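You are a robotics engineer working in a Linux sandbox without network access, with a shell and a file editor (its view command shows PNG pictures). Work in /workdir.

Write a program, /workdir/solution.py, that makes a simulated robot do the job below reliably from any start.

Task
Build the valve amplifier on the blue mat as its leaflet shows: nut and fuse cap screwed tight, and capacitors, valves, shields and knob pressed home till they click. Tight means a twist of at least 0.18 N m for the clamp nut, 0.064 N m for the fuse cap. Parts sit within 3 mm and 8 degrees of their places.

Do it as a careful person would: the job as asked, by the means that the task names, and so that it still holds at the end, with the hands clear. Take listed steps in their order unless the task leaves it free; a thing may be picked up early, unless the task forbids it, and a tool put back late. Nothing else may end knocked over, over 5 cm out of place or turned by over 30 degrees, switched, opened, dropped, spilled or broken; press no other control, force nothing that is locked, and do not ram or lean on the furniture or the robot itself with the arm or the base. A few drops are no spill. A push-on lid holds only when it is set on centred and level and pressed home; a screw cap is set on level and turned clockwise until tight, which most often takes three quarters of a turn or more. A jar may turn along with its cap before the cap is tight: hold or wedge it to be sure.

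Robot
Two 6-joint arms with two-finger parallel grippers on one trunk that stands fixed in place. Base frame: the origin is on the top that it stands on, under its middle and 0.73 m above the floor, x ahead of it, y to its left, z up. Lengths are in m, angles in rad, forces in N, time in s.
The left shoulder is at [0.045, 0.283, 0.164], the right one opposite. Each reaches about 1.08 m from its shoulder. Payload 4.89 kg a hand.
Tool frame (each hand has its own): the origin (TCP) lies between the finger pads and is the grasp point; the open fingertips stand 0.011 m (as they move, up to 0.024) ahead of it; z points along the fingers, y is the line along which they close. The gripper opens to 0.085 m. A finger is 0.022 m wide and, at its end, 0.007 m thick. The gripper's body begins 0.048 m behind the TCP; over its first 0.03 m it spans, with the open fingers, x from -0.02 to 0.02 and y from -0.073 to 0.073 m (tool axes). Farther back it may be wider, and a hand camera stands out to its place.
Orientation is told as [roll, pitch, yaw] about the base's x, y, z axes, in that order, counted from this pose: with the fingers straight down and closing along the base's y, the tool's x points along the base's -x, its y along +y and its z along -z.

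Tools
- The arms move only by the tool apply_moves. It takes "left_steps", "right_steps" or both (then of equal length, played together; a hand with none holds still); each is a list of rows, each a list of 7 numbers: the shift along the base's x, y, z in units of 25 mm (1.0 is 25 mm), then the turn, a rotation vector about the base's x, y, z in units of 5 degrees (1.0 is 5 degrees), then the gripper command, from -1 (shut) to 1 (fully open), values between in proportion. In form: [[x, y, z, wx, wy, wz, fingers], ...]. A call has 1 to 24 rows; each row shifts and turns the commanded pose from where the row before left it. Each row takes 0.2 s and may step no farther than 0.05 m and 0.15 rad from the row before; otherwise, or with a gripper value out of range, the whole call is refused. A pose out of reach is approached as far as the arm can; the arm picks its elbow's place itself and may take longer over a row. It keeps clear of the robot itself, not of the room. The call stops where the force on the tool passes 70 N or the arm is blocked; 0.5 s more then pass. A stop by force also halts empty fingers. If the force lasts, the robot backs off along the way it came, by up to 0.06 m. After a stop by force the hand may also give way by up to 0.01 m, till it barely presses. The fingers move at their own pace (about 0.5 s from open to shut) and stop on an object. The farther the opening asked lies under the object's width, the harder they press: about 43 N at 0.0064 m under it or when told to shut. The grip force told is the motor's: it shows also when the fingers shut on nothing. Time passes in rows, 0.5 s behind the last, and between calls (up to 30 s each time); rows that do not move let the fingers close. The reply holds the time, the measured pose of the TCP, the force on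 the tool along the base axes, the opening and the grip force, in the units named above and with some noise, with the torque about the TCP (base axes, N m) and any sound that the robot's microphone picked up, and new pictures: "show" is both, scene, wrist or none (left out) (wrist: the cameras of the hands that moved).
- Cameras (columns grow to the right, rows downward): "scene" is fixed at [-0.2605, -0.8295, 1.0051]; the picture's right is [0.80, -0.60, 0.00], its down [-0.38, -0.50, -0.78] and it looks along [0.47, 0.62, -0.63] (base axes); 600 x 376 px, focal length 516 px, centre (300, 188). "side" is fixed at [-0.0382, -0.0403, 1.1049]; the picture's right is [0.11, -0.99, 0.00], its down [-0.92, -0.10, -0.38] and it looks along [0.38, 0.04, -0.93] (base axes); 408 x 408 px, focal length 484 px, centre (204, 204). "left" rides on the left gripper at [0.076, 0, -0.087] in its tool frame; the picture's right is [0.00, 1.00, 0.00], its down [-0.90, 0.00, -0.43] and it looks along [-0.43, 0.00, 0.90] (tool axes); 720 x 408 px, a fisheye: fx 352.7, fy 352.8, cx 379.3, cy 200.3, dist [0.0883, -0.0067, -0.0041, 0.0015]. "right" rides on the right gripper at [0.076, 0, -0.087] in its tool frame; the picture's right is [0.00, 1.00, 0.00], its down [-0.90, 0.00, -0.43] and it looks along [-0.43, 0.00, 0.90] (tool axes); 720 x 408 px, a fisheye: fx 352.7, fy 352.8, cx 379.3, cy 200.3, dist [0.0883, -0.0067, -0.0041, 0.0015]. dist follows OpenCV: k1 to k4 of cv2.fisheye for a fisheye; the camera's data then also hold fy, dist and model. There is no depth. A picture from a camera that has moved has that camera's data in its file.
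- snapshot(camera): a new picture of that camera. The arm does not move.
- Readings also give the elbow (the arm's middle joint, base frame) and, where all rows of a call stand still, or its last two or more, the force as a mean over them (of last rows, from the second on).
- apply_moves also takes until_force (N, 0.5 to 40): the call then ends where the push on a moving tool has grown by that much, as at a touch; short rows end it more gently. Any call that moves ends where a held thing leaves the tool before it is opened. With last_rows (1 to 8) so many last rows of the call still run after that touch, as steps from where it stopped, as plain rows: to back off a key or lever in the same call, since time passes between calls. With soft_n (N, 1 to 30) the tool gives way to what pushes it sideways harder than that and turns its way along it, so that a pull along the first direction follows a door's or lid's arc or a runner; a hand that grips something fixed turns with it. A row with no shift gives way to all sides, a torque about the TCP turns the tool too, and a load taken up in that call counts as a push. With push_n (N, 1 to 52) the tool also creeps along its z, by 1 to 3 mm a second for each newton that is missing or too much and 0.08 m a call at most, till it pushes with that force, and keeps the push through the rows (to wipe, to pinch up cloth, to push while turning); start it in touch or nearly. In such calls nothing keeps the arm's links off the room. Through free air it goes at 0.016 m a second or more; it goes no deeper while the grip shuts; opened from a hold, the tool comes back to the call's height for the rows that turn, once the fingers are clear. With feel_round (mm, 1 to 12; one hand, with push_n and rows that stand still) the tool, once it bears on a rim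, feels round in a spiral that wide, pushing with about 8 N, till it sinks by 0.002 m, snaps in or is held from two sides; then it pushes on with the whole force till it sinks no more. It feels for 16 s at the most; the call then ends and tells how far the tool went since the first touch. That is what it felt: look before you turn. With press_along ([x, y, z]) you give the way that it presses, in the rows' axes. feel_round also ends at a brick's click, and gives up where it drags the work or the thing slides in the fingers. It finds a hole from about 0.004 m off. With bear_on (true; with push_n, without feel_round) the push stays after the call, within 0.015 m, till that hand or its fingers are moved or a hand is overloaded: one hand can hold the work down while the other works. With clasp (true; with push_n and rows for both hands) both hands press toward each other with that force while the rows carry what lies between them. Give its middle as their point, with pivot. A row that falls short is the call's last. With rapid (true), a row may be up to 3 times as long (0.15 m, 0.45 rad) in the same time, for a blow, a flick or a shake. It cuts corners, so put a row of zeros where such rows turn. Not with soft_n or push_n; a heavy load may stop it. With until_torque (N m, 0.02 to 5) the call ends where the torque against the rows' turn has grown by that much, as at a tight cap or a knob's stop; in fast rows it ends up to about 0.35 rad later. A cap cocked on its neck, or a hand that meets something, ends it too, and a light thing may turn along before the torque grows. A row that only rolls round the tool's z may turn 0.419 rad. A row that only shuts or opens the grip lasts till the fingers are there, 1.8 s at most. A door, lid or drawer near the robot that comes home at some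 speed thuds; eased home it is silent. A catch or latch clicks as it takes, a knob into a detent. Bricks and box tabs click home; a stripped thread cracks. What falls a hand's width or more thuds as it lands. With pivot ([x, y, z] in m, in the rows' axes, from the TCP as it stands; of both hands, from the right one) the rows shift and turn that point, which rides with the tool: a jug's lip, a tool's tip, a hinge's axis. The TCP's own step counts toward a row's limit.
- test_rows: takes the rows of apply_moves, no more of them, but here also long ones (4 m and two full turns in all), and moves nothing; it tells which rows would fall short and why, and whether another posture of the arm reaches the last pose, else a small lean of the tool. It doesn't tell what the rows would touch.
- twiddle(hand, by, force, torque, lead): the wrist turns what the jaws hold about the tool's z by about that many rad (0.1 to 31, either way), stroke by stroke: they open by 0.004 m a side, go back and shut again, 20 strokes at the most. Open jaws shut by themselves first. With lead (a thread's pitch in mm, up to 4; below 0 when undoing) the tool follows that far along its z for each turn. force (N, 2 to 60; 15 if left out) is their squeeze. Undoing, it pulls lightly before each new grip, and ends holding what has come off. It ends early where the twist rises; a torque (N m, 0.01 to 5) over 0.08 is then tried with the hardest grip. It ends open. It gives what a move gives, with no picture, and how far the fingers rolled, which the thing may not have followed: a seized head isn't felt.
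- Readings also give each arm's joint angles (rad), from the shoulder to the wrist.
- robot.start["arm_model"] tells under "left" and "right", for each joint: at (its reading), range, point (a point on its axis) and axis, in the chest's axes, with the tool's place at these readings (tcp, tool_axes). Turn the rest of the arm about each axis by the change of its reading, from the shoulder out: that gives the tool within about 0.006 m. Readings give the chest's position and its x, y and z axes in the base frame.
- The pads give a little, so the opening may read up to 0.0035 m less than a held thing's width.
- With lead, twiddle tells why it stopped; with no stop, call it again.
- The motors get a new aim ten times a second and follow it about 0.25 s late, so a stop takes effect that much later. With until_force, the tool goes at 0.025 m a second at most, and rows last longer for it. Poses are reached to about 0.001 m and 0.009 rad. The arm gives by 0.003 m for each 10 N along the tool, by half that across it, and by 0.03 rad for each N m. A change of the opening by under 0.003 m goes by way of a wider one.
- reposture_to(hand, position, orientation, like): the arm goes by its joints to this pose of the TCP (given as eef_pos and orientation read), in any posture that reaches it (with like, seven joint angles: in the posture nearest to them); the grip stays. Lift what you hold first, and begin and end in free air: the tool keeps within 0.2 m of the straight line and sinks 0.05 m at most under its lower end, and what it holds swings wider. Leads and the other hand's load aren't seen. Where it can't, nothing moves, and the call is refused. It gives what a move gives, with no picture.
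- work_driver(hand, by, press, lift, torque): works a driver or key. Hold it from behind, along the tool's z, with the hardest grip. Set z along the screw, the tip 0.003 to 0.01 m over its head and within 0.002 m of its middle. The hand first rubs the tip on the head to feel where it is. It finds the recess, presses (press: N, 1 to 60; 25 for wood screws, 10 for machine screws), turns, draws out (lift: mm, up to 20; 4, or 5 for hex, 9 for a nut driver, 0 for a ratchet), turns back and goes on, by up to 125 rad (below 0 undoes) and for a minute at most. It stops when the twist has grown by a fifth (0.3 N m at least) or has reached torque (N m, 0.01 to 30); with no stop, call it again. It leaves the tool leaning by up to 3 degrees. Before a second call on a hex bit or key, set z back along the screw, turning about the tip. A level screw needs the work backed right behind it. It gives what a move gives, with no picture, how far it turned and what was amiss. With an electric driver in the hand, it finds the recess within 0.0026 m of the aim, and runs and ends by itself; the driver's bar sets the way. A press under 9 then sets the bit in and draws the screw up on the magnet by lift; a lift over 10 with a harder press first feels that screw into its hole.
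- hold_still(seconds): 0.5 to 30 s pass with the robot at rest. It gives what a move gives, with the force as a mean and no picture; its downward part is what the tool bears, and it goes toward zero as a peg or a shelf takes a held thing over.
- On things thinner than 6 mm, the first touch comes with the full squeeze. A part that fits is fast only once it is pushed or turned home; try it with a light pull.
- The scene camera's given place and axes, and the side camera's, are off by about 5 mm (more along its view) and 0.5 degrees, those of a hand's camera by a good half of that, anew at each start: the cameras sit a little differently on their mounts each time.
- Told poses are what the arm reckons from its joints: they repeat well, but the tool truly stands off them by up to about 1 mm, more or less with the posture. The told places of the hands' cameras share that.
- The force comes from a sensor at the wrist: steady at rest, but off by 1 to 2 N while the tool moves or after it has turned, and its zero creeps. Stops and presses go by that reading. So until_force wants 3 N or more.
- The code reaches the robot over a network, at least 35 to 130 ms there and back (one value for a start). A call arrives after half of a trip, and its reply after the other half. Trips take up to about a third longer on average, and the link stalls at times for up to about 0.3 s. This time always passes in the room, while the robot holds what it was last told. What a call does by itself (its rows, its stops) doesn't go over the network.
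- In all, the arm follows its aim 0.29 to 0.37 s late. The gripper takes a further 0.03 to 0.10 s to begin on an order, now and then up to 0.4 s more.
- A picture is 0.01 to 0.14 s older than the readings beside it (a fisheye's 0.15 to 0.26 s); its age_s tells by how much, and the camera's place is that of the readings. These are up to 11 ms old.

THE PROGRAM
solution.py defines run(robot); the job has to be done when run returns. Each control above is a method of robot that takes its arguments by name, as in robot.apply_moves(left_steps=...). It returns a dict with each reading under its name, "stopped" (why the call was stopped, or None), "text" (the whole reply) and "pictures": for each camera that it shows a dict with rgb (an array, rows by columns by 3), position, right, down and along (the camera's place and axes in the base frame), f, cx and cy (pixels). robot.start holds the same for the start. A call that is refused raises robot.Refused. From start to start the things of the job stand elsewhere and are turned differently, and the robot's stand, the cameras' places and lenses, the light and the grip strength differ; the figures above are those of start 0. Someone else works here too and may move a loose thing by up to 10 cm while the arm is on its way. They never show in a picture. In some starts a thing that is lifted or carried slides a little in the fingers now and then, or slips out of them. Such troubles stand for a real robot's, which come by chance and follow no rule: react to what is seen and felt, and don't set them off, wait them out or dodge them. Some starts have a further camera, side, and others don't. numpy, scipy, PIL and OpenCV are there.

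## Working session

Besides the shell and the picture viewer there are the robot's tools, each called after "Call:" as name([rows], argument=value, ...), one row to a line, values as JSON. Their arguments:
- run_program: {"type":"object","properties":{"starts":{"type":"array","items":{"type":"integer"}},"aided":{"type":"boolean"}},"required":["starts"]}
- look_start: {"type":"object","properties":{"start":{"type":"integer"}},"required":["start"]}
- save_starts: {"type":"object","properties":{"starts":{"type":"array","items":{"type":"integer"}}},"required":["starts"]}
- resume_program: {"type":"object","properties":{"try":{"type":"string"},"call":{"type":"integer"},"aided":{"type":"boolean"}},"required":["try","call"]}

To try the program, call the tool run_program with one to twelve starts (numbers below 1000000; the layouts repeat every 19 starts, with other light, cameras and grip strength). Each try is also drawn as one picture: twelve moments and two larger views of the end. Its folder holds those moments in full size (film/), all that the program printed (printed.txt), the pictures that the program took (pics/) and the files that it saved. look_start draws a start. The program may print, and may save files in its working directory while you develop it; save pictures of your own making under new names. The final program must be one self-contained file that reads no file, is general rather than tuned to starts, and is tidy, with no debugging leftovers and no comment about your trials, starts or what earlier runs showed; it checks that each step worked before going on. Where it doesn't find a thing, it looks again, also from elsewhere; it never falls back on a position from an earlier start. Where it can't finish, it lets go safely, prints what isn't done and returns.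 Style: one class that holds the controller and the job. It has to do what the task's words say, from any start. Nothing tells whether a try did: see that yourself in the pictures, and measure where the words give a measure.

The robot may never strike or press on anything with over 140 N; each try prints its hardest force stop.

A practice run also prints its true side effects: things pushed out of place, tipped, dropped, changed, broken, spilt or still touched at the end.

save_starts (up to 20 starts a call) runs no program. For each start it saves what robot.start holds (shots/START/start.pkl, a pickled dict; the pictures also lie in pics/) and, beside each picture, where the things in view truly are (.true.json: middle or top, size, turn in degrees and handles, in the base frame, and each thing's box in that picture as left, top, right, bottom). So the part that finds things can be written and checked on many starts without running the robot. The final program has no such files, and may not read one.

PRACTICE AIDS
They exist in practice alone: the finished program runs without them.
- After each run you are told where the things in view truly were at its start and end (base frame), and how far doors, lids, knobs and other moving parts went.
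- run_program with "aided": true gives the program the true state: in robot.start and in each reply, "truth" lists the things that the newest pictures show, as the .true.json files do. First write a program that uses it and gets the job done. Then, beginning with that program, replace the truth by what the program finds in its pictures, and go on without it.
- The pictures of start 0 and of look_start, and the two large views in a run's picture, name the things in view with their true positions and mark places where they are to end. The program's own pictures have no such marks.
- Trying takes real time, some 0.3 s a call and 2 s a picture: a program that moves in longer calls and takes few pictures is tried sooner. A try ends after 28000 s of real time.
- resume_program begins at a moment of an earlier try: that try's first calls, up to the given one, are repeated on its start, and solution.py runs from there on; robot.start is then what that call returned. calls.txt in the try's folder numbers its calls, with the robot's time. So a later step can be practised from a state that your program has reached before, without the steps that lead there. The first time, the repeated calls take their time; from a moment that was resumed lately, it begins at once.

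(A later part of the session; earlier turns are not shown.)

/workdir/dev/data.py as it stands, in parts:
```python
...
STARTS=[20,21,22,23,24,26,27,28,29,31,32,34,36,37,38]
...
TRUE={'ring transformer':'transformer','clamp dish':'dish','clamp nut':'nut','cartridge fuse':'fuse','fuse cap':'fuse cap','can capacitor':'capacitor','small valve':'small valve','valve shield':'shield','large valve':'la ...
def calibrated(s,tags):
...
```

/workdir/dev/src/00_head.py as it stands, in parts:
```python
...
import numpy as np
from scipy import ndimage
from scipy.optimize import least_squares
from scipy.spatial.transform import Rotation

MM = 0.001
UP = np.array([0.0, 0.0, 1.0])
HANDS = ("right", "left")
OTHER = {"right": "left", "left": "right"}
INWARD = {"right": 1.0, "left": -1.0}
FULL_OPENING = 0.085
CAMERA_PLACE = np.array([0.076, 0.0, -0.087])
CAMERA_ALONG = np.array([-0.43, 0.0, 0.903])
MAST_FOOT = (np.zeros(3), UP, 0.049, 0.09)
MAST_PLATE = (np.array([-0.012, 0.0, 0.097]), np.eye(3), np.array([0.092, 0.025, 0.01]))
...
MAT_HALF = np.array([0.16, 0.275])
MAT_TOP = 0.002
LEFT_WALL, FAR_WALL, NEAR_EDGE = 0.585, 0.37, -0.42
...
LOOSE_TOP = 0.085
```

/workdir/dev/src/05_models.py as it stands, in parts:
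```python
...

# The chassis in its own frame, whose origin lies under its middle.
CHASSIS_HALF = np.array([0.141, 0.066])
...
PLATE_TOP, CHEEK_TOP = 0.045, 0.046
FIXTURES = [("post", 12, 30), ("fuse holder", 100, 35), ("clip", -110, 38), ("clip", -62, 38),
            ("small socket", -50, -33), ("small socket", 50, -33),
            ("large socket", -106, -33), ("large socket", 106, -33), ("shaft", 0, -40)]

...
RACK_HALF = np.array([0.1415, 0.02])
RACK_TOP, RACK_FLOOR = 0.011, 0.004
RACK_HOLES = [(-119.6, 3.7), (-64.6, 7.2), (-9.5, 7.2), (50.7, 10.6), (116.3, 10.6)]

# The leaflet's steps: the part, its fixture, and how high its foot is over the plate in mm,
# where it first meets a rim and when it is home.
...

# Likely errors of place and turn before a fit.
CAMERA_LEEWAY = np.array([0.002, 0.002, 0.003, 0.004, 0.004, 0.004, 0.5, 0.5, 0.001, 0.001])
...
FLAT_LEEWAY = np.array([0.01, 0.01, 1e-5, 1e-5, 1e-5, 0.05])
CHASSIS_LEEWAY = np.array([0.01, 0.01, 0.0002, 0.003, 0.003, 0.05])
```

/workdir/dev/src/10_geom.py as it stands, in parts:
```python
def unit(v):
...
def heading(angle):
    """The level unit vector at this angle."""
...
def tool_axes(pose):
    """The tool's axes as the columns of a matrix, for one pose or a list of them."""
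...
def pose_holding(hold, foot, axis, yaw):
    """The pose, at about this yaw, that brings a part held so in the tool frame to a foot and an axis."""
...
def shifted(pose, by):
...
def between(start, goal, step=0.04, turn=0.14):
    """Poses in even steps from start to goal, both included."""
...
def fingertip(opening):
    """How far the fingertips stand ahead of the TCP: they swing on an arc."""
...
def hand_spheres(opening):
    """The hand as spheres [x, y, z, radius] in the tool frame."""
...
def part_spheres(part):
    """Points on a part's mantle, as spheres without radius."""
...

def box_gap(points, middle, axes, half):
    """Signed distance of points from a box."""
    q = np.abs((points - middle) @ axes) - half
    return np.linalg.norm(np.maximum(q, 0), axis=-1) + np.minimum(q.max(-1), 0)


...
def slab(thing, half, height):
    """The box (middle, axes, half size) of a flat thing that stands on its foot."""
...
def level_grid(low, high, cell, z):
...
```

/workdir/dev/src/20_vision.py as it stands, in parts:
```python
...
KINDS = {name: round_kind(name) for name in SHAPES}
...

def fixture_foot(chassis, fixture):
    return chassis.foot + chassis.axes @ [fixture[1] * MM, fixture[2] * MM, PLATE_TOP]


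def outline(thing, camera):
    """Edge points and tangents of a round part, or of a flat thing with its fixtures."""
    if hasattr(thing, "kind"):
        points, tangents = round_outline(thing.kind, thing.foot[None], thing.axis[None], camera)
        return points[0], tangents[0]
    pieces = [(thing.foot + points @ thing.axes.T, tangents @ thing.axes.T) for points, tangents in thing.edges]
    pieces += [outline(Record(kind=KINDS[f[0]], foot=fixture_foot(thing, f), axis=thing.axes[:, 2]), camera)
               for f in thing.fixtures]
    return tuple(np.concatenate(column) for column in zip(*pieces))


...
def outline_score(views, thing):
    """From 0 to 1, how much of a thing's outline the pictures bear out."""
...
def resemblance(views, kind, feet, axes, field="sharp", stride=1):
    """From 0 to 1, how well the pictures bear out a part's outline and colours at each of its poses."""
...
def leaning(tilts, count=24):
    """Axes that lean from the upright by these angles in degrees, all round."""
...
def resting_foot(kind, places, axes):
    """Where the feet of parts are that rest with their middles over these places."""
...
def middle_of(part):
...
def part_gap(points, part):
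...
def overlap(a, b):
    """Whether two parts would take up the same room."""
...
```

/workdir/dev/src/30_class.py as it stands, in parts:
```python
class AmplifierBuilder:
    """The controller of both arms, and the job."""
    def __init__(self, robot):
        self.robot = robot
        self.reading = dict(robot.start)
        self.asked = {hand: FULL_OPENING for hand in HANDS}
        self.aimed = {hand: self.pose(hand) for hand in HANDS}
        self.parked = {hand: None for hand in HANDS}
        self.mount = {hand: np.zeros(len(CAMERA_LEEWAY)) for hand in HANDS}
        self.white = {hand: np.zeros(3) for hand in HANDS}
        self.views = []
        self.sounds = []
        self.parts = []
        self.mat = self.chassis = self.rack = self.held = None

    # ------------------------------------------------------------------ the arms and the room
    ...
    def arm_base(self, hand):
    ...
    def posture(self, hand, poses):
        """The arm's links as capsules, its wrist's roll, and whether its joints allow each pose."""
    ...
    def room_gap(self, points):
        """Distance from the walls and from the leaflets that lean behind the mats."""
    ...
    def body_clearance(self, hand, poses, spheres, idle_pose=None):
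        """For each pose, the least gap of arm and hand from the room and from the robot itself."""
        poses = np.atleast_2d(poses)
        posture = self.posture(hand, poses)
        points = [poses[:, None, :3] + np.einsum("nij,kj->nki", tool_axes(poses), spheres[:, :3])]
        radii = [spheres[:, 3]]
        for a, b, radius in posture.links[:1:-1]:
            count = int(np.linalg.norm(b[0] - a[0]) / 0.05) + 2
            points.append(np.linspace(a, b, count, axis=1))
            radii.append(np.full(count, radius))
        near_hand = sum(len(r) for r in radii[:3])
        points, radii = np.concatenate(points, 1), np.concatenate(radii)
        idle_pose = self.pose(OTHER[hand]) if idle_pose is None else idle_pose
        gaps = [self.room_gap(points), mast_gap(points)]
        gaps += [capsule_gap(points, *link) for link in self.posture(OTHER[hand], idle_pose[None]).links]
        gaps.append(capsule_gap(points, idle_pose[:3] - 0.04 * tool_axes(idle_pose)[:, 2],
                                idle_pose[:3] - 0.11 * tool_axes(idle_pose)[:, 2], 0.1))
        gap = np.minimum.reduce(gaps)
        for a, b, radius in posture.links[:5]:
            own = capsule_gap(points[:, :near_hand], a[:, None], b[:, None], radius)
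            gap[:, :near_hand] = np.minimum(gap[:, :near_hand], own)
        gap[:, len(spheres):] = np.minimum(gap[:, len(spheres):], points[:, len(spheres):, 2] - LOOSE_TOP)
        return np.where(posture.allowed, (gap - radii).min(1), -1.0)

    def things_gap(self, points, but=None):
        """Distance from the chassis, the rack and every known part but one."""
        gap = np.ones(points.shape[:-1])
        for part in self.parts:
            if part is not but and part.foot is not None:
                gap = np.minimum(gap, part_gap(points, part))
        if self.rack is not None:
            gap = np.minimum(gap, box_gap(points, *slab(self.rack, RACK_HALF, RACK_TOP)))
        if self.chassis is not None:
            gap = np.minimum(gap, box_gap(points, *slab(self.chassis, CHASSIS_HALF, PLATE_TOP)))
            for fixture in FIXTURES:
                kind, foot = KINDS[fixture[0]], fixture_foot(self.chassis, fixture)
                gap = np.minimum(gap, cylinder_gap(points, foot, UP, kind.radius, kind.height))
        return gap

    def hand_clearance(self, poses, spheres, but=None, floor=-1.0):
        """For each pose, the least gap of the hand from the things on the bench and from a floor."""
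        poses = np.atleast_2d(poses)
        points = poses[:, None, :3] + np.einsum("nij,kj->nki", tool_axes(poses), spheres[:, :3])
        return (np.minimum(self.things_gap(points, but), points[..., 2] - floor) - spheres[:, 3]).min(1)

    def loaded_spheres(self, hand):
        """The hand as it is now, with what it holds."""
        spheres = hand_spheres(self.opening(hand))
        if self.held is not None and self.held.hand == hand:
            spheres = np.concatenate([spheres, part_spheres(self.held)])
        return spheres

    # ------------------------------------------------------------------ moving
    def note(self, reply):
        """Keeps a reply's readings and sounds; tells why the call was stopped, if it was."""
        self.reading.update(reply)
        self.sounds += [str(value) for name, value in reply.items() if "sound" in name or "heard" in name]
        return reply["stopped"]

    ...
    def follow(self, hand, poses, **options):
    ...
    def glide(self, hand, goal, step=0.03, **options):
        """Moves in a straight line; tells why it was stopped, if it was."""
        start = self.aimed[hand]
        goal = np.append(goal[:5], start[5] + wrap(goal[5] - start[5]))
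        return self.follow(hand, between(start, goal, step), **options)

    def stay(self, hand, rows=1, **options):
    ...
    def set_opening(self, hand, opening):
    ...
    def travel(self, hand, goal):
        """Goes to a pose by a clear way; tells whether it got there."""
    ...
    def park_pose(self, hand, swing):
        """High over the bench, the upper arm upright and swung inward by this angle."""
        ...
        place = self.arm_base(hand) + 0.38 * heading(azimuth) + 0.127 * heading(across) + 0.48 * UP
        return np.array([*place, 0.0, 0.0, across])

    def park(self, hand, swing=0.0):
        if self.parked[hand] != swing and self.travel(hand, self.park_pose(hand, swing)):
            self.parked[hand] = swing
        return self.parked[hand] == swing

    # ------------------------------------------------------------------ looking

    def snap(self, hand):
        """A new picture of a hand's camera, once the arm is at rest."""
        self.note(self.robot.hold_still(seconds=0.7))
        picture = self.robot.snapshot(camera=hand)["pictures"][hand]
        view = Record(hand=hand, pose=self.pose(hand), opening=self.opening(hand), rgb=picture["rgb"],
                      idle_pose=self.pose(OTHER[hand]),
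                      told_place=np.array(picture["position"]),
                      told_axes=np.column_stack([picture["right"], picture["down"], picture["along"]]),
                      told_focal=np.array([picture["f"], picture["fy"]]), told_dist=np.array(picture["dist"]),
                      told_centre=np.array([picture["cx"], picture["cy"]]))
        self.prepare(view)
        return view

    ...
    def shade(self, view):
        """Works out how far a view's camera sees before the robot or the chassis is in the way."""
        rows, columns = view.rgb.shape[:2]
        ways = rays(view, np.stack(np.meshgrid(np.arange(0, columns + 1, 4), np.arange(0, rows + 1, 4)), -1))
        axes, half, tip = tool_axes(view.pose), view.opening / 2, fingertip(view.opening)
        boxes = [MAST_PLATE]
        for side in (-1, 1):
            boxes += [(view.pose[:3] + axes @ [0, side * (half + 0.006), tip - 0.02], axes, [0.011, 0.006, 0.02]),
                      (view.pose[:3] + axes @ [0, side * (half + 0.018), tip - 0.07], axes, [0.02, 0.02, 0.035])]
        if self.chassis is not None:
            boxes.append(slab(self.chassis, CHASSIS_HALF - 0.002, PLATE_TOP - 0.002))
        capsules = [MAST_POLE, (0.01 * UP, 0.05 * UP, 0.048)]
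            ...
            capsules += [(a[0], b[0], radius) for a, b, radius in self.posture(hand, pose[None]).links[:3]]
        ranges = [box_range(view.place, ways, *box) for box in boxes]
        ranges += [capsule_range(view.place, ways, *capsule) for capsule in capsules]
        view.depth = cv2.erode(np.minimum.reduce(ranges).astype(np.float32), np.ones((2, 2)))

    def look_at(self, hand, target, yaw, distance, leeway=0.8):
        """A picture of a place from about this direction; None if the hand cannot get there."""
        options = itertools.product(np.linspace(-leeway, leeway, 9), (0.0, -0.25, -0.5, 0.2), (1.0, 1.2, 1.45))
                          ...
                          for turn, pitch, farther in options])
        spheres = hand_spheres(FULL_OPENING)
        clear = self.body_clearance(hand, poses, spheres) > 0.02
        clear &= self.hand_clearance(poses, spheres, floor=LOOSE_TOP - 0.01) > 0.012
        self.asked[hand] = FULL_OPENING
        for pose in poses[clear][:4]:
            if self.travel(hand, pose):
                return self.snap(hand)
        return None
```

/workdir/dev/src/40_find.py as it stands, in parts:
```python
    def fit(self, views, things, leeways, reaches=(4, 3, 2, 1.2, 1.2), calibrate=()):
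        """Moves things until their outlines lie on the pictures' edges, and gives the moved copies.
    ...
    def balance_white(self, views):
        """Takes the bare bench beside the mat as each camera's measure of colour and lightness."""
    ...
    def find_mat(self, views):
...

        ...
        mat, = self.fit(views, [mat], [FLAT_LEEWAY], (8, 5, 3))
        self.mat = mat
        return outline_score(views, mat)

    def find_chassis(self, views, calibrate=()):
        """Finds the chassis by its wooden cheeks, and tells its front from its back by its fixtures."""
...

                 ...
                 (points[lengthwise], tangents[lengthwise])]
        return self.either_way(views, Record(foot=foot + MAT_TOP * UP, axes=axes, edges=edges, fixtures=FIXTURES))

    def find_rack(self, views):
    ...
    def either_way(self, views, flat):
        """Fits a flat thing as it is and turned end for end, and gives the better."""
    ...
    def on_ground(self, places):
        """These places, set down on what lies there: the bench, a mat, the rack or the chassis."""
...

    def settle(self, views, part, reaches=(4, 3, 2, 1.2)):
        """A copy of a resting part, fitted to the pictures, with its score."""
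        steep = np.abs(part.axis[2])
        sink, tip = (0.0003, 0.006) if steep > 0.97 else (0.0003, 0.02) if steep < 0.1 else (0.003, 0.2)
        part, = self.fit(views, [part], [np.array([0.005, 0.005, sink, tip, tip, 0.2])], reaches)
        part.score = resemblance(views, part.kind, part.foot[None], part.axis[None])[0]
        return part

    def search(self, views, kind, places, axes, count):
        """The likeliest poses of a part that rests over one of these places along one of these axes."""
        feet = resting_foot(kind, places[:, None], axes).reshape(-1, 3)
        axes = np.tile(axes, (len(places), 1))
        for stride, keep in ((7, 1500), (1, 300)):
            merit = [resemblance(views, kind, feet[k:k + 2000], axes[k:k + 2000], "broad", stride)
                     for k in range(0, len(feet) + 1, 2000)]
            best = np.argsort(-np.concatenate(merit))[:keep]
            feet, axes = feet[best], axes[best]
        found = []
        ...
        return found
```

View /workdir/pics/a.png

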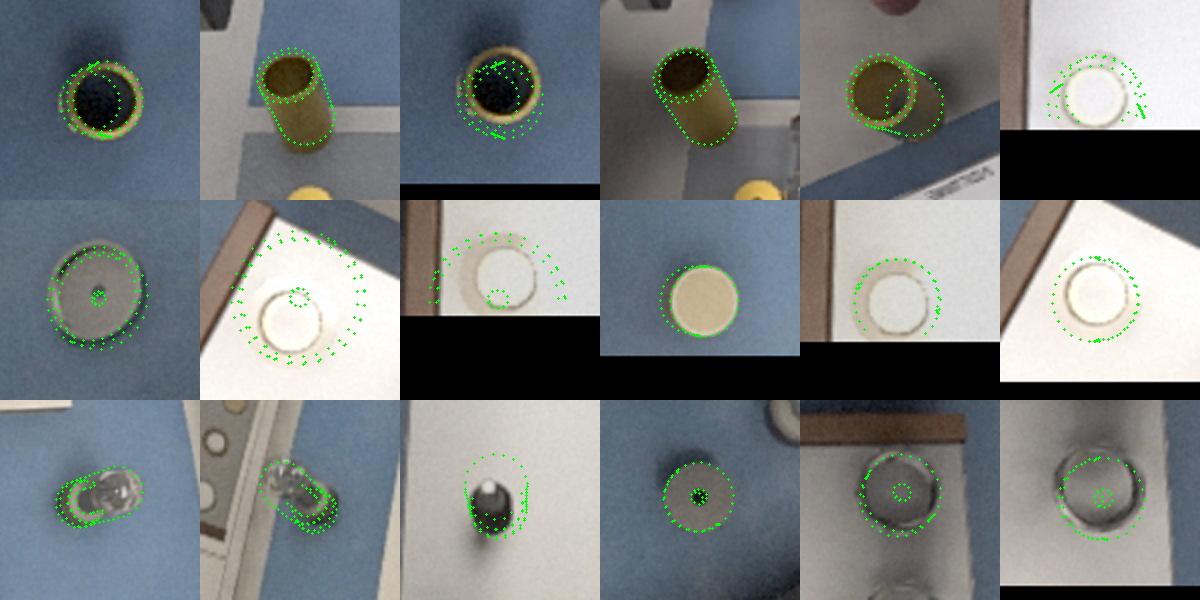

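```bash
cd /workdir
python3 - <<'E'
p='dev/src/05_models.py'; s=open(p).read()
a=s.index("# The leaflet's steps"); b=s.index('# Likely errors')
s=s[:a]+'''# The leaflet's steps. Each names a part, its fixture and how it is fastened, and tells in mm how high
# the part's foot is over the plate where it meets a rim and where it is home.
STEPS = [("transformer", "post", "rest", 18, 0),
         ("dish", "post", "rest", 42, 28),
         ("nut", "post", "screw", 42, 31),
         ("fuse", "fuse holder", "rest", 17, 0),
         ("fuse cap", "fuse holder", "screw", 17, 10.3),
         ("capacitor", "clip", "click", 10, 0),
         ("small valve", "small socket", "click", 7, 0),
         ("shield", "small socket", "click", 7, 0),
         ("large valve", "large socket", "click", 7, 0),
         ("knob", "shaft", "click", 15, 3)]

# The twist that is applied, in N m: about half as much again as counts as tight. Pitch is in mm.
TWIST = {"nut": 0.27, "fuse cap": 0.1}
THREAD_PITCH = 1.0

# Heights in mm at which parts may be gripped; the first is the one for fitting them.
GRIP_HEIGHTS = {"transformer": (11, 17), "dish": (6, 8), "nut": (12.5, 16), "fuse": (25, 16), "fuse cap": (15, 19),
                "capacitor": (23, 33), "small valve": (24, 36), "shield": (25, 35), "large valve": (40, 55, 16),
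                "knob": (8, 12)}

'''+s[b:]
s=s.replace('''FIXTURES = [("post", 12, 30), ("fuse holder", 100, 35), ("clip", -110, 38), ("clip", -62, 38),
            ("small socket", -50, -33), ("small socket", 50, -33),
            ("large socket", -106, -33), ("large socket", 106, -33), ("shaft", 0, -40)]''','''FIXTURES = [("post", 12, 30, 0), ("fuse holder", 100, 35, 0), ("clip", -110, 38, 0), ("clip", -62, 38, 0),
            ("small socket", -50, -33, 0), ("small socket", 50, -33, 0),
            ("large socket", -106, -33, 0), ("large socket", 106, -33, 0), ("shaft", 0, -40, 0)]''')
s=s.replace("whose origin lies under its middle.","whose origin lies under its middle. Fixtures are in mm from the plate's middle.")
s=s.rstrip('\n')+'''

# Scores from which a thing counts as seen, and from which it is worth a closer look.
SURE, LIKELY = 0.42, 0.28

# What the hands look at to survey the bench: x and y from the mat's middle, and the yaw.
SURVEY = {"left": [(-0.03, 0.33, -1.6), (-0.05, 0.12, -1.6), (-0.05, -0.1, -1.6), (0.06, 0.1, 0.0), (0.0, 0.32, 1.1)],
          "right": [(0.06, -0.15, 0.0), (-0.05, -0.29, 1.6), (-0.07, -0.06, 1.6), (-0.07, 0.2, 1.6),
                    (-0.24, 0.12, 2.7), (-0.24, -0.15, 3.6)]}
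'''
open(p,'w').write(s)

p='dev/src/00_head.py'; s=open(p).read()
s=s.replace("from scipy import ndimage\nfrom scipy.optimize import least_squares\n","from scipy.spatial import KDTree\n")
open(p,'w').write(s)

p='dev/src/20_vision.py'; s=open(p).read()
s=s.replace('''def fixture_foot(chassis, fixture):
    return chassis.foot + chassis.axes @ [fixture[1] * MM, fixture[2] * MM, PLATE_TOP]
''','''def mounted(chassis, fixture):
    """A fixture, or a part that is home, as it stands on the chassis."""
    foot = chassis.foot + chassis.axes @ (np.multiply(fixture[1:], MM) + PLATE_TOP * UP)
    return Record(kind=KINDS[fixture[0]], foot=foot, axis=chassis.axes[:, 2])


def uncovered(fixtures):
    """Those fixtures on which nothing wider has been put since."""
    return [one for k, one in enumerate(fixtures) if not any(
        later[1:3] == one[1:3] and KINDS[later[0]].radius > KINDS[one[0]].radius for later in fixtures[k + 1:])]
''')
s=s.replace('''    pieces += [outline(Record(kind=KINDS[f[0]], foot=fixture_foot(thing, f), axis=thing.axes[:, 2]), camera)
               for f in thing.fixtures]''','''    pieces += [outline(mounted(thing, fixture), camera) for fixture in uncovered(thing.fixtures)]''')
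s+='''

def carried(hold, pose):
    """A part that is held so in the tool frame, as it stands in the base frame."""
    axes = tool_axes(pose)
    return Record(kind=hold.kind, foot=pose[:3] + axes @ hold.foot, axis=axes @ hold.axis)


def gripped(part, pose):
    """A part in the tool frame, as the fingers centre it."""
    axes = tool_axes(pose) * [1, 0, 1]
    return Record(kind=part.kind, foot=(part.foot - pose[:3]) @ axes, axis=unit(part.axis @ axes))


def holds_for(part):
    """The ways to hold a part, with what each costs in detours and in firmness, the cheapest first.

    A part that stands level is held straight along the tool and fitted at once.
    From any other hold it is set down first: upright if the hold's slant allows, else lying.
    """
    kind, holds = part.kind, []
    pad_points = [(0, 3), (-7, 3), (7, 3), (-9.5, 1.5), (9.5, 1.5)]
    for slant, (rank, height), (aside, depth) in itertools.product(
            np.radians(np.arange(-150, 151, 10)), enumerate(GRIP_HEIGHTS[kind.name]), pad_points):
        axis = np.array([np.sin(slant), 0.0, -np.cos(slant)])
        lean = abs(abs(slant) - np.arccos(np.clip(part.axis[2], -1, 1)))
        if lean < 1.1:
            straight = not (slant or rank or aside) and lean < 0.045
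            cost = 0.0 if straight else 0.8 + 0.4 * (slant ** 2 + lean ** 2) + 0.15 * rank + 0.004 * aside ** 2
            foot = np.array([aside * MM, 0.0, fingertip(2 * kind.radius) - depth * MM]) - height * MM * axis
            holds.append(Record(kind=kind, foot=foot, axis=axis, straight=straight, cost=cost))
    return sorted(holds, key=lambda hold: hold.cost)
'''
open(p,'w').write(s)

p='dev/src/30_class.py'; s=open(p).read()
s=s.replace('''        self.views = []
        self.sounds = []
        self.parts = []
        self.mat = self.chassis = self.rack = self.held = None
''','''        self.held = {hand: None for hand in HANDS}
        self.heard = ""
        self.parts = []
        self.mat = self.chassis = self.rack = self.clutter = None
        self.seats = [Record(kind=KINDS[name], fixture=(name, x, y, home), fastening=fastening,
                             rim=(rim - home) * MM, done=False, misfits=0)
                      for name, fixture, fastening, rim, home in STEPS
                      for at, x, y, _ in FIXTURES if at == fixture]
''')
a=s.index('    def things_gap'); b=s.index('    def hand_clearance')
s=s[:a]+'''    def things_gap(self, points, but=None):
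        """Distance from the chassis with all that is on it, from the rack, and from every loose part but one."""
        gap = np.full(points.shape[:-1], 0.1)
        if self.chassis is None:
            return gap
        for box in (slab(self.rack, RACK_HALF, RACK_TOP), slab(self.chassis, CHASSIS_HALF, PLATE_TOP)):
            gap = np.minimum(gap, box_gap(points, *box))
        low, high = points.reshape(-1, 3).min(0) - 0.1, points.reshape(-1, 3).max(0) + 0.1
        for part in self.parts + [mounted(self.chassis, fixture) for fixture in self.chassis.fixtures]:
            if part is not but and (low < middle_of(part)).all() and (middle_of(part) < high).all():
                gap = np.minimum(gap, part_gap(points, part))
        return gap

'''+s[b:]
s=s.replace('''        if self.held is not None and self.held.hand == hand:
            spheres = np.concatenate([spheres, part_spheres(self.held)])
        return spheres
''','''        more = part_spheres(self.held[hand]) if self.held[hand] else hand_spheres(self.asked[hand])
        return np.concatenate([spheres, more])
''')
s=s.replace('''        self.sounds += [str(value) for name, value in reply.items() if "sound" in name or "heard" in name]
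''','''        self.heard += str(reply.get("heard") or "")
''')
s=s.replace("                      idle_pose=self.pose(OTHER[hand]),","                      idle_pose=self.pose(OTHER[hand]), held=self.held[hand],")
s=s.replace('''        ranges = [box_range''','''        if view.held:
            part = carried(view.held, view.pose)
            capsules.append((part.foot, part.foot + part.kind.height * part.axis, part.kind.radius))
        ranges = [box_range''').replace('''        view.depth = cv2.erode''','''        if view.held:
            ranges[-1] += 2 * view.held.kind.radius + view.held.kind.height
        view.depth = cv2.erode''') if False else s
s=s.replace("idle_pose=self.pose(OTHER[hand]), held=self.held[hand],","idle_pose=self.pose(OTHER[hand]),")
s=s.replace('''        spheres = hand_spheres(FULL_OPENING)
        clear = self.body_clearance(hand, poses, spheres) > 0.02''','''        if not self.held[hand]:
            self.asked[hand] = FULL_OPENING
        spheres = self.loaded_spheres(hand)
        clear = self.body_clearance(hand, poses, spheres) > 0.02''').replace('''        self.asked[hand] = FULL_OPENING
        for pose in poses[clear]''','''        for pose in poses[clear]''')
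s=s.replace('''"""A picture of a place from about this direction; None if the hand cannot get there."""''','''"""A list with one picture of a place from about this direction; empty if the hand cannot get there."""''').replace('''                return self.snap(hand)
        return None
''','''                return [self.snap(hand)]
        return []

''')
s=s.replace('''    # ------------------------------------------------------------------ looking''','''    def make_room(self, hand, swing=0.0):
        """Parks the other arm, so that this one can work."""
        return self.park(OTHER[hand], swing) or (self.park(hand) and self.park(OTHER[hand], swing))

    # ------------------------------------------------------------------ looking''')
open(p,'w').write(s)

p='dev/src/40_find.py'; s=open(p).read()
s=s.replace("def find_chassis(self, views, calibrate=()):","def find_chassis(self, views):")
s=s.replace("        return self.either_way(views, Record(foot=foot + MAT_TOP * UP, axes=axes, edges=edges, fixtures=FIXTURES))","        fixtures = FIXTURES + [seat.fixture for seat in self.seats if seat.done]\n        return self.either_way(views, Record(foot=foot + MAT_TOP * UP, axes=axes, edges=edges, fixtures=fixtures))")
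a=s.index('    def settle('); b=s.index('    def search(')
s=s[:a]+'''    def settle(self, views, part, reaches=(4, 3, 2, 1.2)):
        """A copy of a resting part, fitted to the pictures, with its score.

        It is taken to stand or lie level, unless it fits clearly better when it may lean.
        """
        def fitted(guess, sink, tip):
            guess, = self.fit(views, [guess], [np.array([0.005, 0.005, sink, tip, tip, 0.2])], reaches)
            guess.score = resemblance(views, guess.kind, guess.foot[None], guess.axis[None])[0]
            return guess

        level = fitted(part, 0.0003, 0.001)
        if len(views) < 2 or level.score < LIKELY / 2:
            return level
        free = fitted(level, 0.002, 0.15)
        return free if free.score > level.score + 0.04 else level

'''+s[b:]
s+='''
    def is_vacant(self, part):
        """Whether nothing that is known takes up a part's room."""
        known = self.parts + [mounted(self.chassis, fixture) for fixture in self.chassis.fixtures]
        inside = box_gap(part_spheres(part)[:, :3], *slab(self.chassis, CHASSIS_HALF, PLATE_TOP)).min() < -0.01
        return not inside and not any(overlap(part, other) for other in known)

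    def wanted(self, kind):
        """How many parts of this kind should be lying about."""
        return (sum(seat.kind is kind and not seat.done for seat in self.seats)
                - sum(hold is not None and hold.kind is kind for hold in self.held.values()))

    def missing(self, kind):
        return self.wanted(kind) - sum(part.kind is kind for part in self.parts)

    def candidates(self, views, places, kinds, tilts):
        """Poses of parts of these kinds that the pictures suggest among these places, the best first."""
        places = places[self.things_gap(places + 0.008 * UP) > 0.004] if len(places) else places
        found = [part for kind in kinds for part in self.search(views, kind, places, leaning(tilts), 5)]
        return sorted(found, key=lambda part: -part.score)

    def busy_places(self, views, low, high):
        places = self.on_ground(level_grid(low, high, 0.003, 0.0)).reshape(-1, 3)
        places = places[self.room_gap(places) > -0.01]
        busyness = self.busyness(views, places)
        return places[busyness > 0.16], busyness[busyness > 0.16]

    def racked_fuse(self):
        foot = self.rack.foot + self.rack.axes @ [RACK_HOLES[0][0] * MM, 0.0, RACK_FLOOR]
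        return Record(kind=KINDS["fuse"], foot=foot, axis=UP, score=SURE, racked=True)

    def take_stock(self, views):
        """Finds all loose parts anew: first those that stand, then those that lie, lean or stand on their heads."""
        places, busyness = self.busy_places(views, self.mat.foot + [NEAR_EDGE, -LEFT_WALL, 0],
                                            self.mat.foot + [FAR_WALL, LEFT_WALL, 0])
        self.parts = [self.racked_fuse()] if self.fuse_in_rack else []
        doubtful = []
        for tilts in ([0], [90, 180], [25, 45, 65], []):
            kinds = [kind for kind in KINDS.values() if self.missing(kind) > 0]
            doubtful += self.candidates(views, places, kinds, tilts) if tilts else []
            for part in sorted(doubtful, key=lambda part: -part.score):
                if part.score > (SURE if tilts else LIKELY) and self.missing(part.kind) > 0 and self.is_vacant(part):
                    self.parts.append(part)
        strange = (busyness > 0.3) & (self.things_gap(places + 0.008 * UP) > 0.012)
        self.clutter = KDTree(np.vstack([places[strange] + 0.012 * UP, -UP]))

    def survey(self, turn=0.0, calibrate=()):
        """Looks over the whole bench with both hands; tells whether the chassis was found."""
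        views = []
        for hand, sights in SURVEY.items():
            self.make_room(hand)
            for x, y, yaw in sights:
                views += self.look_at(hand, self.mat.foot + self.mat.axes @ [x, y, 0.0], yaw + turn, 0.34)
        self.balance_white(views)
        self.chassis = None
        for view in views:
            self.shade(view)
        self.rack, self.chassis = self.find_rack(views), self.find_chassis(views)
        for hand in calibrate:
            self.make_room(hand)
            for yaw in np.array([1.6, 0.0, -1.6]) + 1.6 * (hand == "right"):
                views += self.look_at(hand, self.chassis.foot + PLATE_TOP * UP, yaw + turn, 0.21)
        for view in views:
            self.shade(view)
        corners = self.chassis.foot + (np.array([[1, 1], [1, -1], [-1, 1], [-1, -1]]) * CHASSIS_HALF) @ self.chassis.axes.T[:2]
        level = np.abs((corners - self.mat.foot) @ self.mat.axes)[:, :2] < MAT_HALF + 0.02
        self.chassis, self.mat, self.rack = self.fit(
            views, [self.chassis, self.mat, self.rack], [FLAT_LEEWAY if level.all() else TIPPED_LEEWAY] + [FLAT_LEEWAY] * 2,
            (7, 5, 4, 3, 2, 1.5, 1.2), calibrate)
        self.take_stock(views)
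        return outline_score(views, self.chassis) > SURE

    def find_bench(self):
        """Finds the blue mat, then everything on and around it, and calibrates the hands' cameras."""
        views = []
        for hand in HANDS:
            self.glide(hand, shifted(self.aimed[hand], [-0.02, 0.0, 0.08]))
        for swing in (0.0, 0.3, -0.2):
            views += [self.snap(hand) for hand in HANDS if self.park(hand, swing)]
            self.balance_white(views)
            if self.find_mat(views):
                return any(self.survey(turn, HANDS) for turn in (0.0, 0.6))
        return False

    def locate(self, views, part):
        """Fits a part to close pictures, and notes what has newly turned up around it; None if it is gone."""
        self.parts = [other for other in self.parts if other is not part]
        if hasattr(part, "racked"):
            self.rack, = self.fit(views[-1:], [self.rack], [NEAR_LEEWAY])
            self.parts.append(self.racked_fuse())
            return self.parts[-1]
        middle = middle_of(part)
        places = self.on_ground(level_grid(middle - 0.015, middle + 0.016, 0.003, 0.0)).reshape(-1, 3)
        guesses = [self.settle(views, part)] + self.search(views, part.kind, places, leaning([0, 90, 180]), 3)
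        best = max(guesses, key=lambda guess: guess.score + 0.02 * (guess.axis @ part.axis))
        best = self.settle(views[-1:], best, (2, 1.2))
        if best.score < LIKELY:
            return None
        self.parts.append(best)
        places, _ = self.busy_places(views[-1:], middle - 0.08, middle + 0.08)
        kinds = [kind for kind in KINDS.values() if self.wanted(kind) > 0 and kind.name != "fuse"]
        for other in self.candidates(views, places, kinds, [0]):
            if other.score > SURE + 0.05 and self.is_vacant(other):
                self.parts.append(other)
        return best

    def check_chassis(self, view):
        """Fits the chassis to a close picture; tells whether it is still about where it was."""
        chassis, = self.fit([view], [self.chassis], [NEAR_LEEWAY])
        if outline_score([view], chassis) < LIKELY:
            return False
        self.chassis = chassis
        return True

    def check_hold(self, view):
        """Follows the held part if the picture shows that it has slid in the fingers."""
        part, axes = carried(self.held[view.hand], view.pose), tool_axes(view.pose)
        pad = view.pose[:3] + 0.012 * axes[:, 2]
        slides = np.array(list(itertools.product(np.arange(-8, 9, 2) * MM, np.arange(-12, 17, 2) * MM,
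                                                 np.arange(-0.4, 0.41, 0.08))))
        turns = Rotation.from_rotvec(slides[:, 2:] * axes[:, 1])
        feet, leans = pad + turns.apply(part.foot - pad) + slides[:, :2] @ axes.T[::2], turns.apply(part.axis)
        best = resemblance([view], part.kind, feet, leans, "broad").argmax()
        leeway = np.zeros((6, 6))
        leeway[:3, :3], leeway[3:, 3] = axes * [0.003, 0.0005, 0.003], 0.1 * axes[:, 1]
        slid, = self.fit([view], [Record(kind=part.kind, foot=feet[best], axis=leans[best])], [leeway], (2, 1.5, 1, 1))
        firm, = self.fit([view], [part], [leeway * [0.03, 1, 0.03, 0.02, 0, 0]], (1.5, 1, 1))
        scores = resemblance([view], part.kind, np.array([firm.foot, slid.foot]), np.array([firm.axis, slid.axis]))
        if scores[1] > max(scores[0] + 0.06, LIKELY):
            self.held[view.hand] = gripped(slid, view.pose)
        return scores, gripped(firm, view.pose), gripped(slid, view.pose)

'''
s=s.replace('''        self.mat = mat
        return outline_score(views, mat)
''','''        self.mat = mat if outline_score(views, mat) > LIKELY else None
        return self.mat is not None
''')
open(p,'w').write(s)
p='dev/src/05_models.py'; s=open(p).read()
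s=s.replace("CHASSIS_LEEWAY = np.array([0.01, 0.01, 0.0002, 0.003, 0.003, 0.05])","TIPPED_LEEWAY = np.array([0.01, 0.01, 0.001, 0.02, 0.02, 0.05])\nNEAR_LEEWAY = np.array([0.003, 0.003, 1e-5, 1e-5, 1e-5, 0.005])")
open(p,'w').write(s)
p='dev/src/30_class.py'; s=open(p).read()
s=s.replace("        self.parts = []\n","        self.parts = []\n        self.fuse_in_rack = True\n")
open(p,'w').write(s)
E
cat > dev/src/50_handle.py <<'E'
    # ------------------------------------------------------------------ taking and setting down

    def plan(self, hand, hold, target, margin, but=None, rise=0.0, worst=9.0):
        """The least risky way for a hand to have a part at a target's pose, with the fingers this much wider.

        It comes from a hover pose above all loose things, by way of a standoff back along the tool.
        Gives None if no way is less risky than the worst.
        """
        kind, lying = hold.kind, abs(target.axis[2]) < 0.96
        yaws = np.arctan2(target.axis[1], target.axis[0]) + np.arange(0, 2 * np.pi, np.pi if lying else np.pi / 18)
        poses = np.array([pose_holding(hold, target.foot, target.axis, yaw) for yaw in yaws])
        opening = 2 * kind.radius + margin
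        spheres, load = hand_spheres(opening), part_spheres(hold)
        ground = part_spheres(target)[:, 2].min()
        poses = poses[(tool_axes(poses)[:, 2, 2] < -0.3) & (lowest(poses, hand_spheres(2 * kind.radius)) > ground + 0.0005)]
        if not len(poses):
            return None
        back = max(fingertip(opening) - load[:, 2].min() + 0.04, rise)
        standoffs = poses - np.pad(back * tool_axes(poses)[:, :, 2], ((0, 0), (0, 3)))
        hovers = standoffs.copy()
        hovers[:, 2] += np.maximum(LOOSE_TOP + 0.015 - lowest(standoffs, np.concatenate([spheres, load])), 0)
        ways = np.concatenate([np.linspace(poses, standoffs, 6, axis=1), np.linspace(hovers, standoffs, 3, False, axis=1)], 1)
        room = self.hand_clearance(ways.reshape(-1, 6), spheres, but).reshape(len(ways), -1).min(1)
        clutter = (self.clutter.query(placed(poses, spheres))[0] - spheres[:, 3]).min(1)
        risks = (0.004 / np.clip(room, 1e-5, 0.016) + 0.6 * np.clip(1 - clutter / 0.015, 0, 1)
                 + 0.02 * self.posture(hand, poses).roll ** 2)
        options = np.flatnonzero((room > 0.0012) & (risks + 0.1 < worst))
        best = None
        for swing in SWINGS if len(options) else ():
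            gaps = self.body_clearance(hand, ways[options].reshape(-1, 6), np.concatenate([spheres, load]),
                                       self.park_pose(OTHER[hand], swing)).reshape(len(options), -1).min(1)
            totals = risks[options] + np.where(gaps > 0.006, (0.008 / np.clip(gaps, 1e-5, 0.025)) ** 2, 99) + 0.2 * abs(swing)
            k = options[totals.argmin()]
            if totals.min() < worst:
                worst = totals.min()
                best = Record(hand=hand, hold=hold, pose=poses[k], standoff=standoffs[k], hover=hovers[k],
                              opening=opening, swing=swing, risk=worst)
            if worst < risks[options].min() + 0.2:
                break
        return best

    def plan_grasp(self, part):
        """The best hand, hold and way to take a part; None if there is none."""
        best, least = None, 9.0
        for hold in holds_for(part):
            for hand, (margin, tightness) in itertools.product(HANDS, ((0.014, 0.0), (0.006, 0.5))):
                cost = hold.cost + tightness + 0.1 * (self.parked[hand] is not None)
                plan = self.plan(hand, hold, part, margin, part, worst=least - cost) if cost + 0.35 < least else None
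                if plan:
                    best, least = plan, plan.risk + cost
        return best

    def approach(self, plan):
        """Brings a hand to a plan's standoff; tells whether it got there."""
        if not (self.make_room(plan.hand, plan.swing) and self.travel(plan.hand, plan.hover)):
            return False
        if self.glide(plan.hand, plan.standoff, 0.005, until_force=5):
            self.glide(plan.hand, plan.hover)
            return False
        return True

    def withdraw(self, plan):
        """Draws a hand back along the tool, and lifts it above the loose things."""
        self.glide(plan.hand, shifted(self.aimed[plan.hand], (plan.standoff - plan.pose)[:3]), 0.012)
        self.glide(plan.hand, shifted(self.aimed[plan.hand], (plan.hover - plan.standoff)[:3]))

    def still_holds(self, hand):
        """Whether the fingers are as far apart as the held part is wide; forgets a part that is gone."""
        if self.held[hand] and self.opening(hand) < min(self.held[hand].kind.radius, 0.005):
            self.held[hand] = None
        return self.held[hand] is not None

    def pick_up(self, part):
        """Looks closely at a part and lifts it; gives the plan by which it did, or None."""
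        plan = self.plan_grasp(part)
        if plan is None or not self.make_room(plan.hand, plan.swing):
            return None
        hand, roll = plan.hand, self.posture(plan.hand, plan.pose[None]).roll[0]
        views = self.look_at(hand, middle_of(part), plan.pose[5] + np.copysign(1.6, roll), 0.2)
        self.asked[hand] = plan.opening
        if not self.approach(plan):
            return None
        seen = self.locate(views + [self.snap(hand)], part)
        pose = None if seen is None else pose_holding(plan.hold, seen.foot, seen.axis, plan.pose[5])
        if (seen is None or seen.axis @ part.axis < (0.999 if plan.hold.straight else 0.98)
                or self.hand_clearance(np.linspace(pose, shifted(pose, (plan.standoff - plan.pose)[:3]), 6),
                                       hand_spheres(plan.opening), seen).min() < 0.0005):
            self.glide(hand, plan.hover)
            return None
        self.glide(hand, shifted(pose, (plan.standoff - plan.pose)[:3] + 0.025 * tool_axes(pose)[:, 2]), 0.012)
        if not self.glide(hand, pose, 0.004, until_force=4) or np.linalg.norm((self.pose(hand) - pose)[:3]) < 0.002:
            self.set_opening(hand, 0.0)
            self.fuse_in_rack &= not hasattr(part, "racked")
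            self.parts = [other for other in self.parts if other is not seen]
            if abs(self.opening(hand) - 2 * part.kind.radius) < 0.0035:
                self.held[hand] = gripped(seen, self.pose(hand))
            else:
                self.set_opening(hand, max(plan.opening, self.opening(hand) + 0.006))
        self.withdraw(plan)
        return plan if self.still_holds(hand) else None

    def free_places(self, near, radius):
        """Level, empty places in easy reach, the best first."""
        places = self.on_ground(level_grid((0.17, -0.27), (0.5, 0.4), 0.02, 0.0)).reshape(-1, 3)
        ring = self.on_ground(places[:, None] + (radius + 0.01) * heading(np.arange(8) * np.pi / 4))
        room = np.minimum.reduce([self.things_gap(places + 0.01 * UP), self.room_gap(places),
                                  self.clutter.query(places)[0] + 0.015]
                                 + [np.linalg.norm((places - self.arm_base(hand))[:, :2], axis=1) - 0.2 for hand in HANDS])
        merit = 6 * np.minimum(room - radius, 0.06) - np.linalg.norm(places - near, axis=1)
        usable = (np.ptp(ring[..., 2], axis=1) == 0) & (room > radius + 0.02)
        usable &= ((ring - self.mat.foot) @ self.mat.axes)[..., 1].min(1) > -MAT_HALF[1]
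        return places[usable][np.argsort(-merit[usable])]

    def plan_rest(self, hand):
        """A way to stand the held part up on a free place, or else to lay it down there."""
        hold = self.held[hand]
        for axes, radius in ((leaning([0]), hold.kind.radius), (leaning([90], 8), hold.kind.height / 2 + 0.01),
                             (leaning([180]), hold.kind.radius)):
            places = self.free_places(self.pose(hand)[:3], radius)
            for worst, place, axis in itertools.product((0.9, 2.5), places[:90:3], axes):
                target = Record(kind=hold.kind, foot=resting_foot(hold.kind, place, axis), axis=axis)
                plan = self.plan(hand, hold, target, 0.014, worst=worst)
                if plan:
                    return plan, target
        return None, None

    def set_down(self, hand):
        """Sets the held part down on a free place; gives the part as it rests there, or None."""
        plan, part = self.plan_rest(hand)
        if plan is None or not self.approach(plan):
            return None
        if self.still_holds(hand):
            self.check_hold(self.snap(hand))
            pose = pose_holding(self.held[hand], part.foot, part.axis, plan.pose[5])
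            if not self.glide(hand, shifted(pose, 0.006 * UP), 0.004, until_force=4):
                self.glide(hand, shifted(pose, -0.008 * UP), 0.001, until_force=3)
        if self.still_holds(hand):
            self.parts.append(part)
        self.let_go(plan)
        return part if any(part is other for other in self.parts) else None

    def let_go(self, plan):
        self.held[plan.hand] = None
        self.set_opening(plan.hand, plan.opening)
        self.withdraw(plan)

    def fetch(self, part):
        """Takes a part, by way of the bench until it is held straight; gives the hand that has it, or None."""
        for _ in range(4):
            plan = self.pick_up(part)
            if plan is None or plan.hold.straight:
                return plan and plan.hand
            part = self.set_down(plan.hand)
            if part is None:
                break
        return None

E
cat > dev/src/60_job.py <<'E'
    # ------------------------------------------------------------------ fitting

    def to_go(self, hand, target):
        """How far the held part's foot is above its place."""
        return (carried(self.held[hand], self.pose(hand)).foot - target.foot) @ target.axis

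    def feel_in(self, hand, target, push):
        """Feels round for the hole and presses the part in; eases off if the search runs out."""
        before = np.array(self.reading[hand + "_wrist_force"])
        if not self.stay(hand, 2, push_n=push, feel_round=3, press_along=(-target.axis).tolist()):
            self.aimed[hand] = shifted(self.pose(hand), (before - self.reading[hand + "_wrist_force"]) * ARM_GIVE)
            self.glide(hand, self.pose(hand))

    def rest(self, hand, seat, target):
        """Lowers a part onto its place; tells whether it is down."""
        for _ in range(2):
            self.glide(hand, shifted(self.aimed[hand], -(self.to_go(hand, target) + 0.008) * target.axis), 0.0012,
                       until_force=3)
            if self.to_go(hand, target) < 0.004:
                return True
            self.feel_in(hand, target, 7)
        return self.to_go(hand, target) < 0.004

    def click(self, hand, seat, target):
        """Presses a part home; tells whether it clicked."""
        self.feel_in(hand, target, 14)
        if "snap" not in self.heard and self.to_go(hand, target) < seat.rim - 0.002:
            self.glide(hand, shifted(self.aimed[hand], -0.009 * target.axis), 0.0006, until_force=19)
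        return self.heard.rfind("snap") > self.heard.rfind("pop")

    def screw(self, hand, seat, target):
        """Sets a part on its thread and screws it down; tells whether it is down and tight."""
        self.feel_in(hand, target, 6)
        if self.to_go(hand, target) > seat.rim - 0.0015:
            return False
        twist, stops = TWIST[seat.kind.name], 0
        while stops < 3 and self.to_go(hand, target) > -0.0025:
            stopped = self.note(self.robot.twiddle(hand=hand, by=4 * np.pi, torque=twist, lead=THREAD_PITCH))
            self.aimed[hand], self.asked[hand] = self.pose(hand), 2 * seat.kind.radius + 0.01
            if stopped and self.to_go(hand, target) < 0.002 and self.is_tight(hand, twist):
                return True
            stops += bool(stopped)
        self.set_opening(hand, 0.0)
        return False

    def is_tight(self, hand, twist):
        """Tries what stands between the open fingers with a slow turn; tells whether it bore this twist."""
        opening, start = self.asked[hand], self.aimed[hand]
        self.follow(hand, between(start, start + self.posture(hand, start[None]).roll[0] * np.eye(6)[5]))
        self.set_opening(hand, 0.0)
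        start = self.aimed[hand]
        stopped = self.follow(hand, between(start, start - 0.4 * np.eye(6)[5], turn=0.017), until_torque=twist)
        self.set_opening(hand, opening)
        return bool(stopped)

    def mark(self, seat, done):
        seat.done = done
        self.chassis.fixtures = FIXTURES + [other.fixture for other in self.seats if other.done]

    def install(self, hand, seat):
        """Fits the held part to a seat and lets go; where that fails, lifts it off again."""
        target = mounted(self.chassis, seat.fixture)
        stack = [mounted(self.chassis, other) for other in self.chassis.fixtures if other[1:3] == seat.fixture[1:3]]
        top = max(other.foot[2] + other.kind.height for other in stack) - target.foot[2]
        plan = self.plan(hand, self.held[hand], target, 0.01, rise=top + 0.03)
        if plan is None or not self.approach(plan) or not self.still_holds(hand):
            return
        view = self.snap(hand)
        if not self.check_chassis(view):
            self.survey()
            return
        self.check_hold(view)
        target = mounted(self.chassis, seat.fixture)
        pose = pose_holding(self.held[hand], target.foot, target.axis, plan.pose[5])
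        self.heard = ""
        self.glide(hand, shifted(pose, (top + 0.012) * target.axis), 0.01)
        self.glide(hand, shifted(pose, (seat.rim + 0.003) * target.axis), 0.002, until_force=3)
        fitted = self.still_holds(hand) and getattr(self, seat.fastening)(hand, seat, target)
        if fitted and self.still_holds(hand):
            self.let_go(plan)
            self.mark(seat, True)
            self.verify(hand, seat)
        else:
            seat.misfits += 1
            self.withdraw(plan)

    def verify(self, hand, seat):
        pass

    # ------------------------------------------------------------------ the job

    def work_on(self, kind, attempt):
        """One attempt to fit a part of this kind."""
        if self.missing(kind) > 0 or attempt % 3 == 2:
            self.survey(0.6 * ((attempt + 1) % 3 - 1))
        parts = [part for part in self.parts if part.kind is kind]
        hand = self.fetch(parts[attempt % len(parts)]) if parts else None
        if hand is None:
            return
        for _ in range(3):
            if self.still_holds(hand):
                self.install(hand, min((seat for seat in self.seats if seat.kind is kind and not seat.done),
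                                       key=lambda seat: seat.misfits))
        if self.still_holds(hand):
            self.set_down(hand)

    def build(self):
        """Works through the leaflet, always at the first step that is not done."""
        attempts = dict.fromkeys(KINDS, 0)
        while not all(seat.done for seat in self.seats) and not any(self.held.values()):
            kind = next(seat.kind for seat in self.seats if not seat.done)
            if attempts[kind.name] > 6:
                return
            wanted = self.wanted(kind)
            self.work_on(kind, attempts[kind.name])
            attempts[kind.name] += self.wanted(kind) >= wanted

    def run(self):
        if self.find_bench():
            self.build()
        for hand in HANDS:
            self.make_room(hand)
        undone = [seat.kind.name for seat in self.seats if not seat.done]
        print("Not fitted: " + ", ".join(undone) if undone else "The amplifier is built.")


def run(robot):
    AmplifierBuilder(robot).run()
E
python3 - <<'E'
p='dev/src/00_head.py'; s=open(p).read()
s=s.replace("FULL_OPENING = 0.085\n","FULL_OPENING = 0.085\nARM_GIVE = np.array([0.15, 0.15, 0.3]) * MM\nSWINGS = (0.0, 0.5, 1.0)\n")
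open(p,'w').write(s)
p='dev/src/10_geom.py'; s=open(p).read()
s=s.replace('''def box_gap(points''','''def placed(poses, spheres):
    """The middles of spheres of the tool frame in the base frame, for each pose."""
    return poses[:, None, :3] + spheres[:, :3] @ tool_axes(poses).swapaxes(1, 2)


def lowest(poses, spheres):
    return (placed(poses, spheres)[..., 2] - spheres[:, 3]).min(1)


def box_gap(points''')
open(p,'w').write(s)
p='dev/src/30_class.py'; s=open(p).read()
s=s.replace('poses[:, None, :3] + np.einsum("nij,kj->nki", tool_axes(poses), spheres[:, :3])','placed(poses, spheres)')
s=s.replace('''        return self.follow(hand, between(start, goal, step), **options)''','''        return None if np.abs(goal - start).max() < 1e-5 else self.follow(hand, between(start, goal, step), **options)''')
open(p,'w').write(s)
E
dev/build.sh; cd dev; cat > t1.py <<'E'
from data import *
from multiprocessing import Pool
def job(s):
    d,b,vs=calibrated(s,('survey','chassis')) if False else calib2(s); t0=time.time(); b.rack=b.find_rack(vs); b.take_stock(vs); out=f'{s} {time.time()-t0:.0f}s n{len(b.parts)}'
    for p in b.parts:
        t=min((t for t in d['things'] if TRUE.get(t['name'])==p.kind.name),key=lambda t:np.linalg.norm(middle_of(p)-t['centre'])); e=np.linalg.norm(middle_of(p)-t['centre'])*1e3; tl=np.degrees(np.arccos(min(1,p.axis[2])))
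        if e>2.5 or tl>2 or t['tilt']>2: out+=f' | {p.kind.name} e{e:.1f} tilt {tl:.0f}/{t["tilt"]} s{p.score:.2f}'
    pickle.dump((d['start'],b.mat,b.rack,b.chassis,b.clutter,[(p.kind.name,p.foot,p.axis) for p in b.parts]),open(f'scene{s}.pkl','wb'))
    return out
def calib2(s):
    d,b,vs=calibrated(s,('survey','chassis')); b.chassis.fixtures=FIXTURES; return d,b,vs
for r in Pool(2).imap(job,STARTS): print(r)
E
OMP_NUM_THREADS=1 python3 t1.py
```

```text
Still running in the background as job /tmp/bash_jobs.1000/4dbad7577788 (pid 2855).
```

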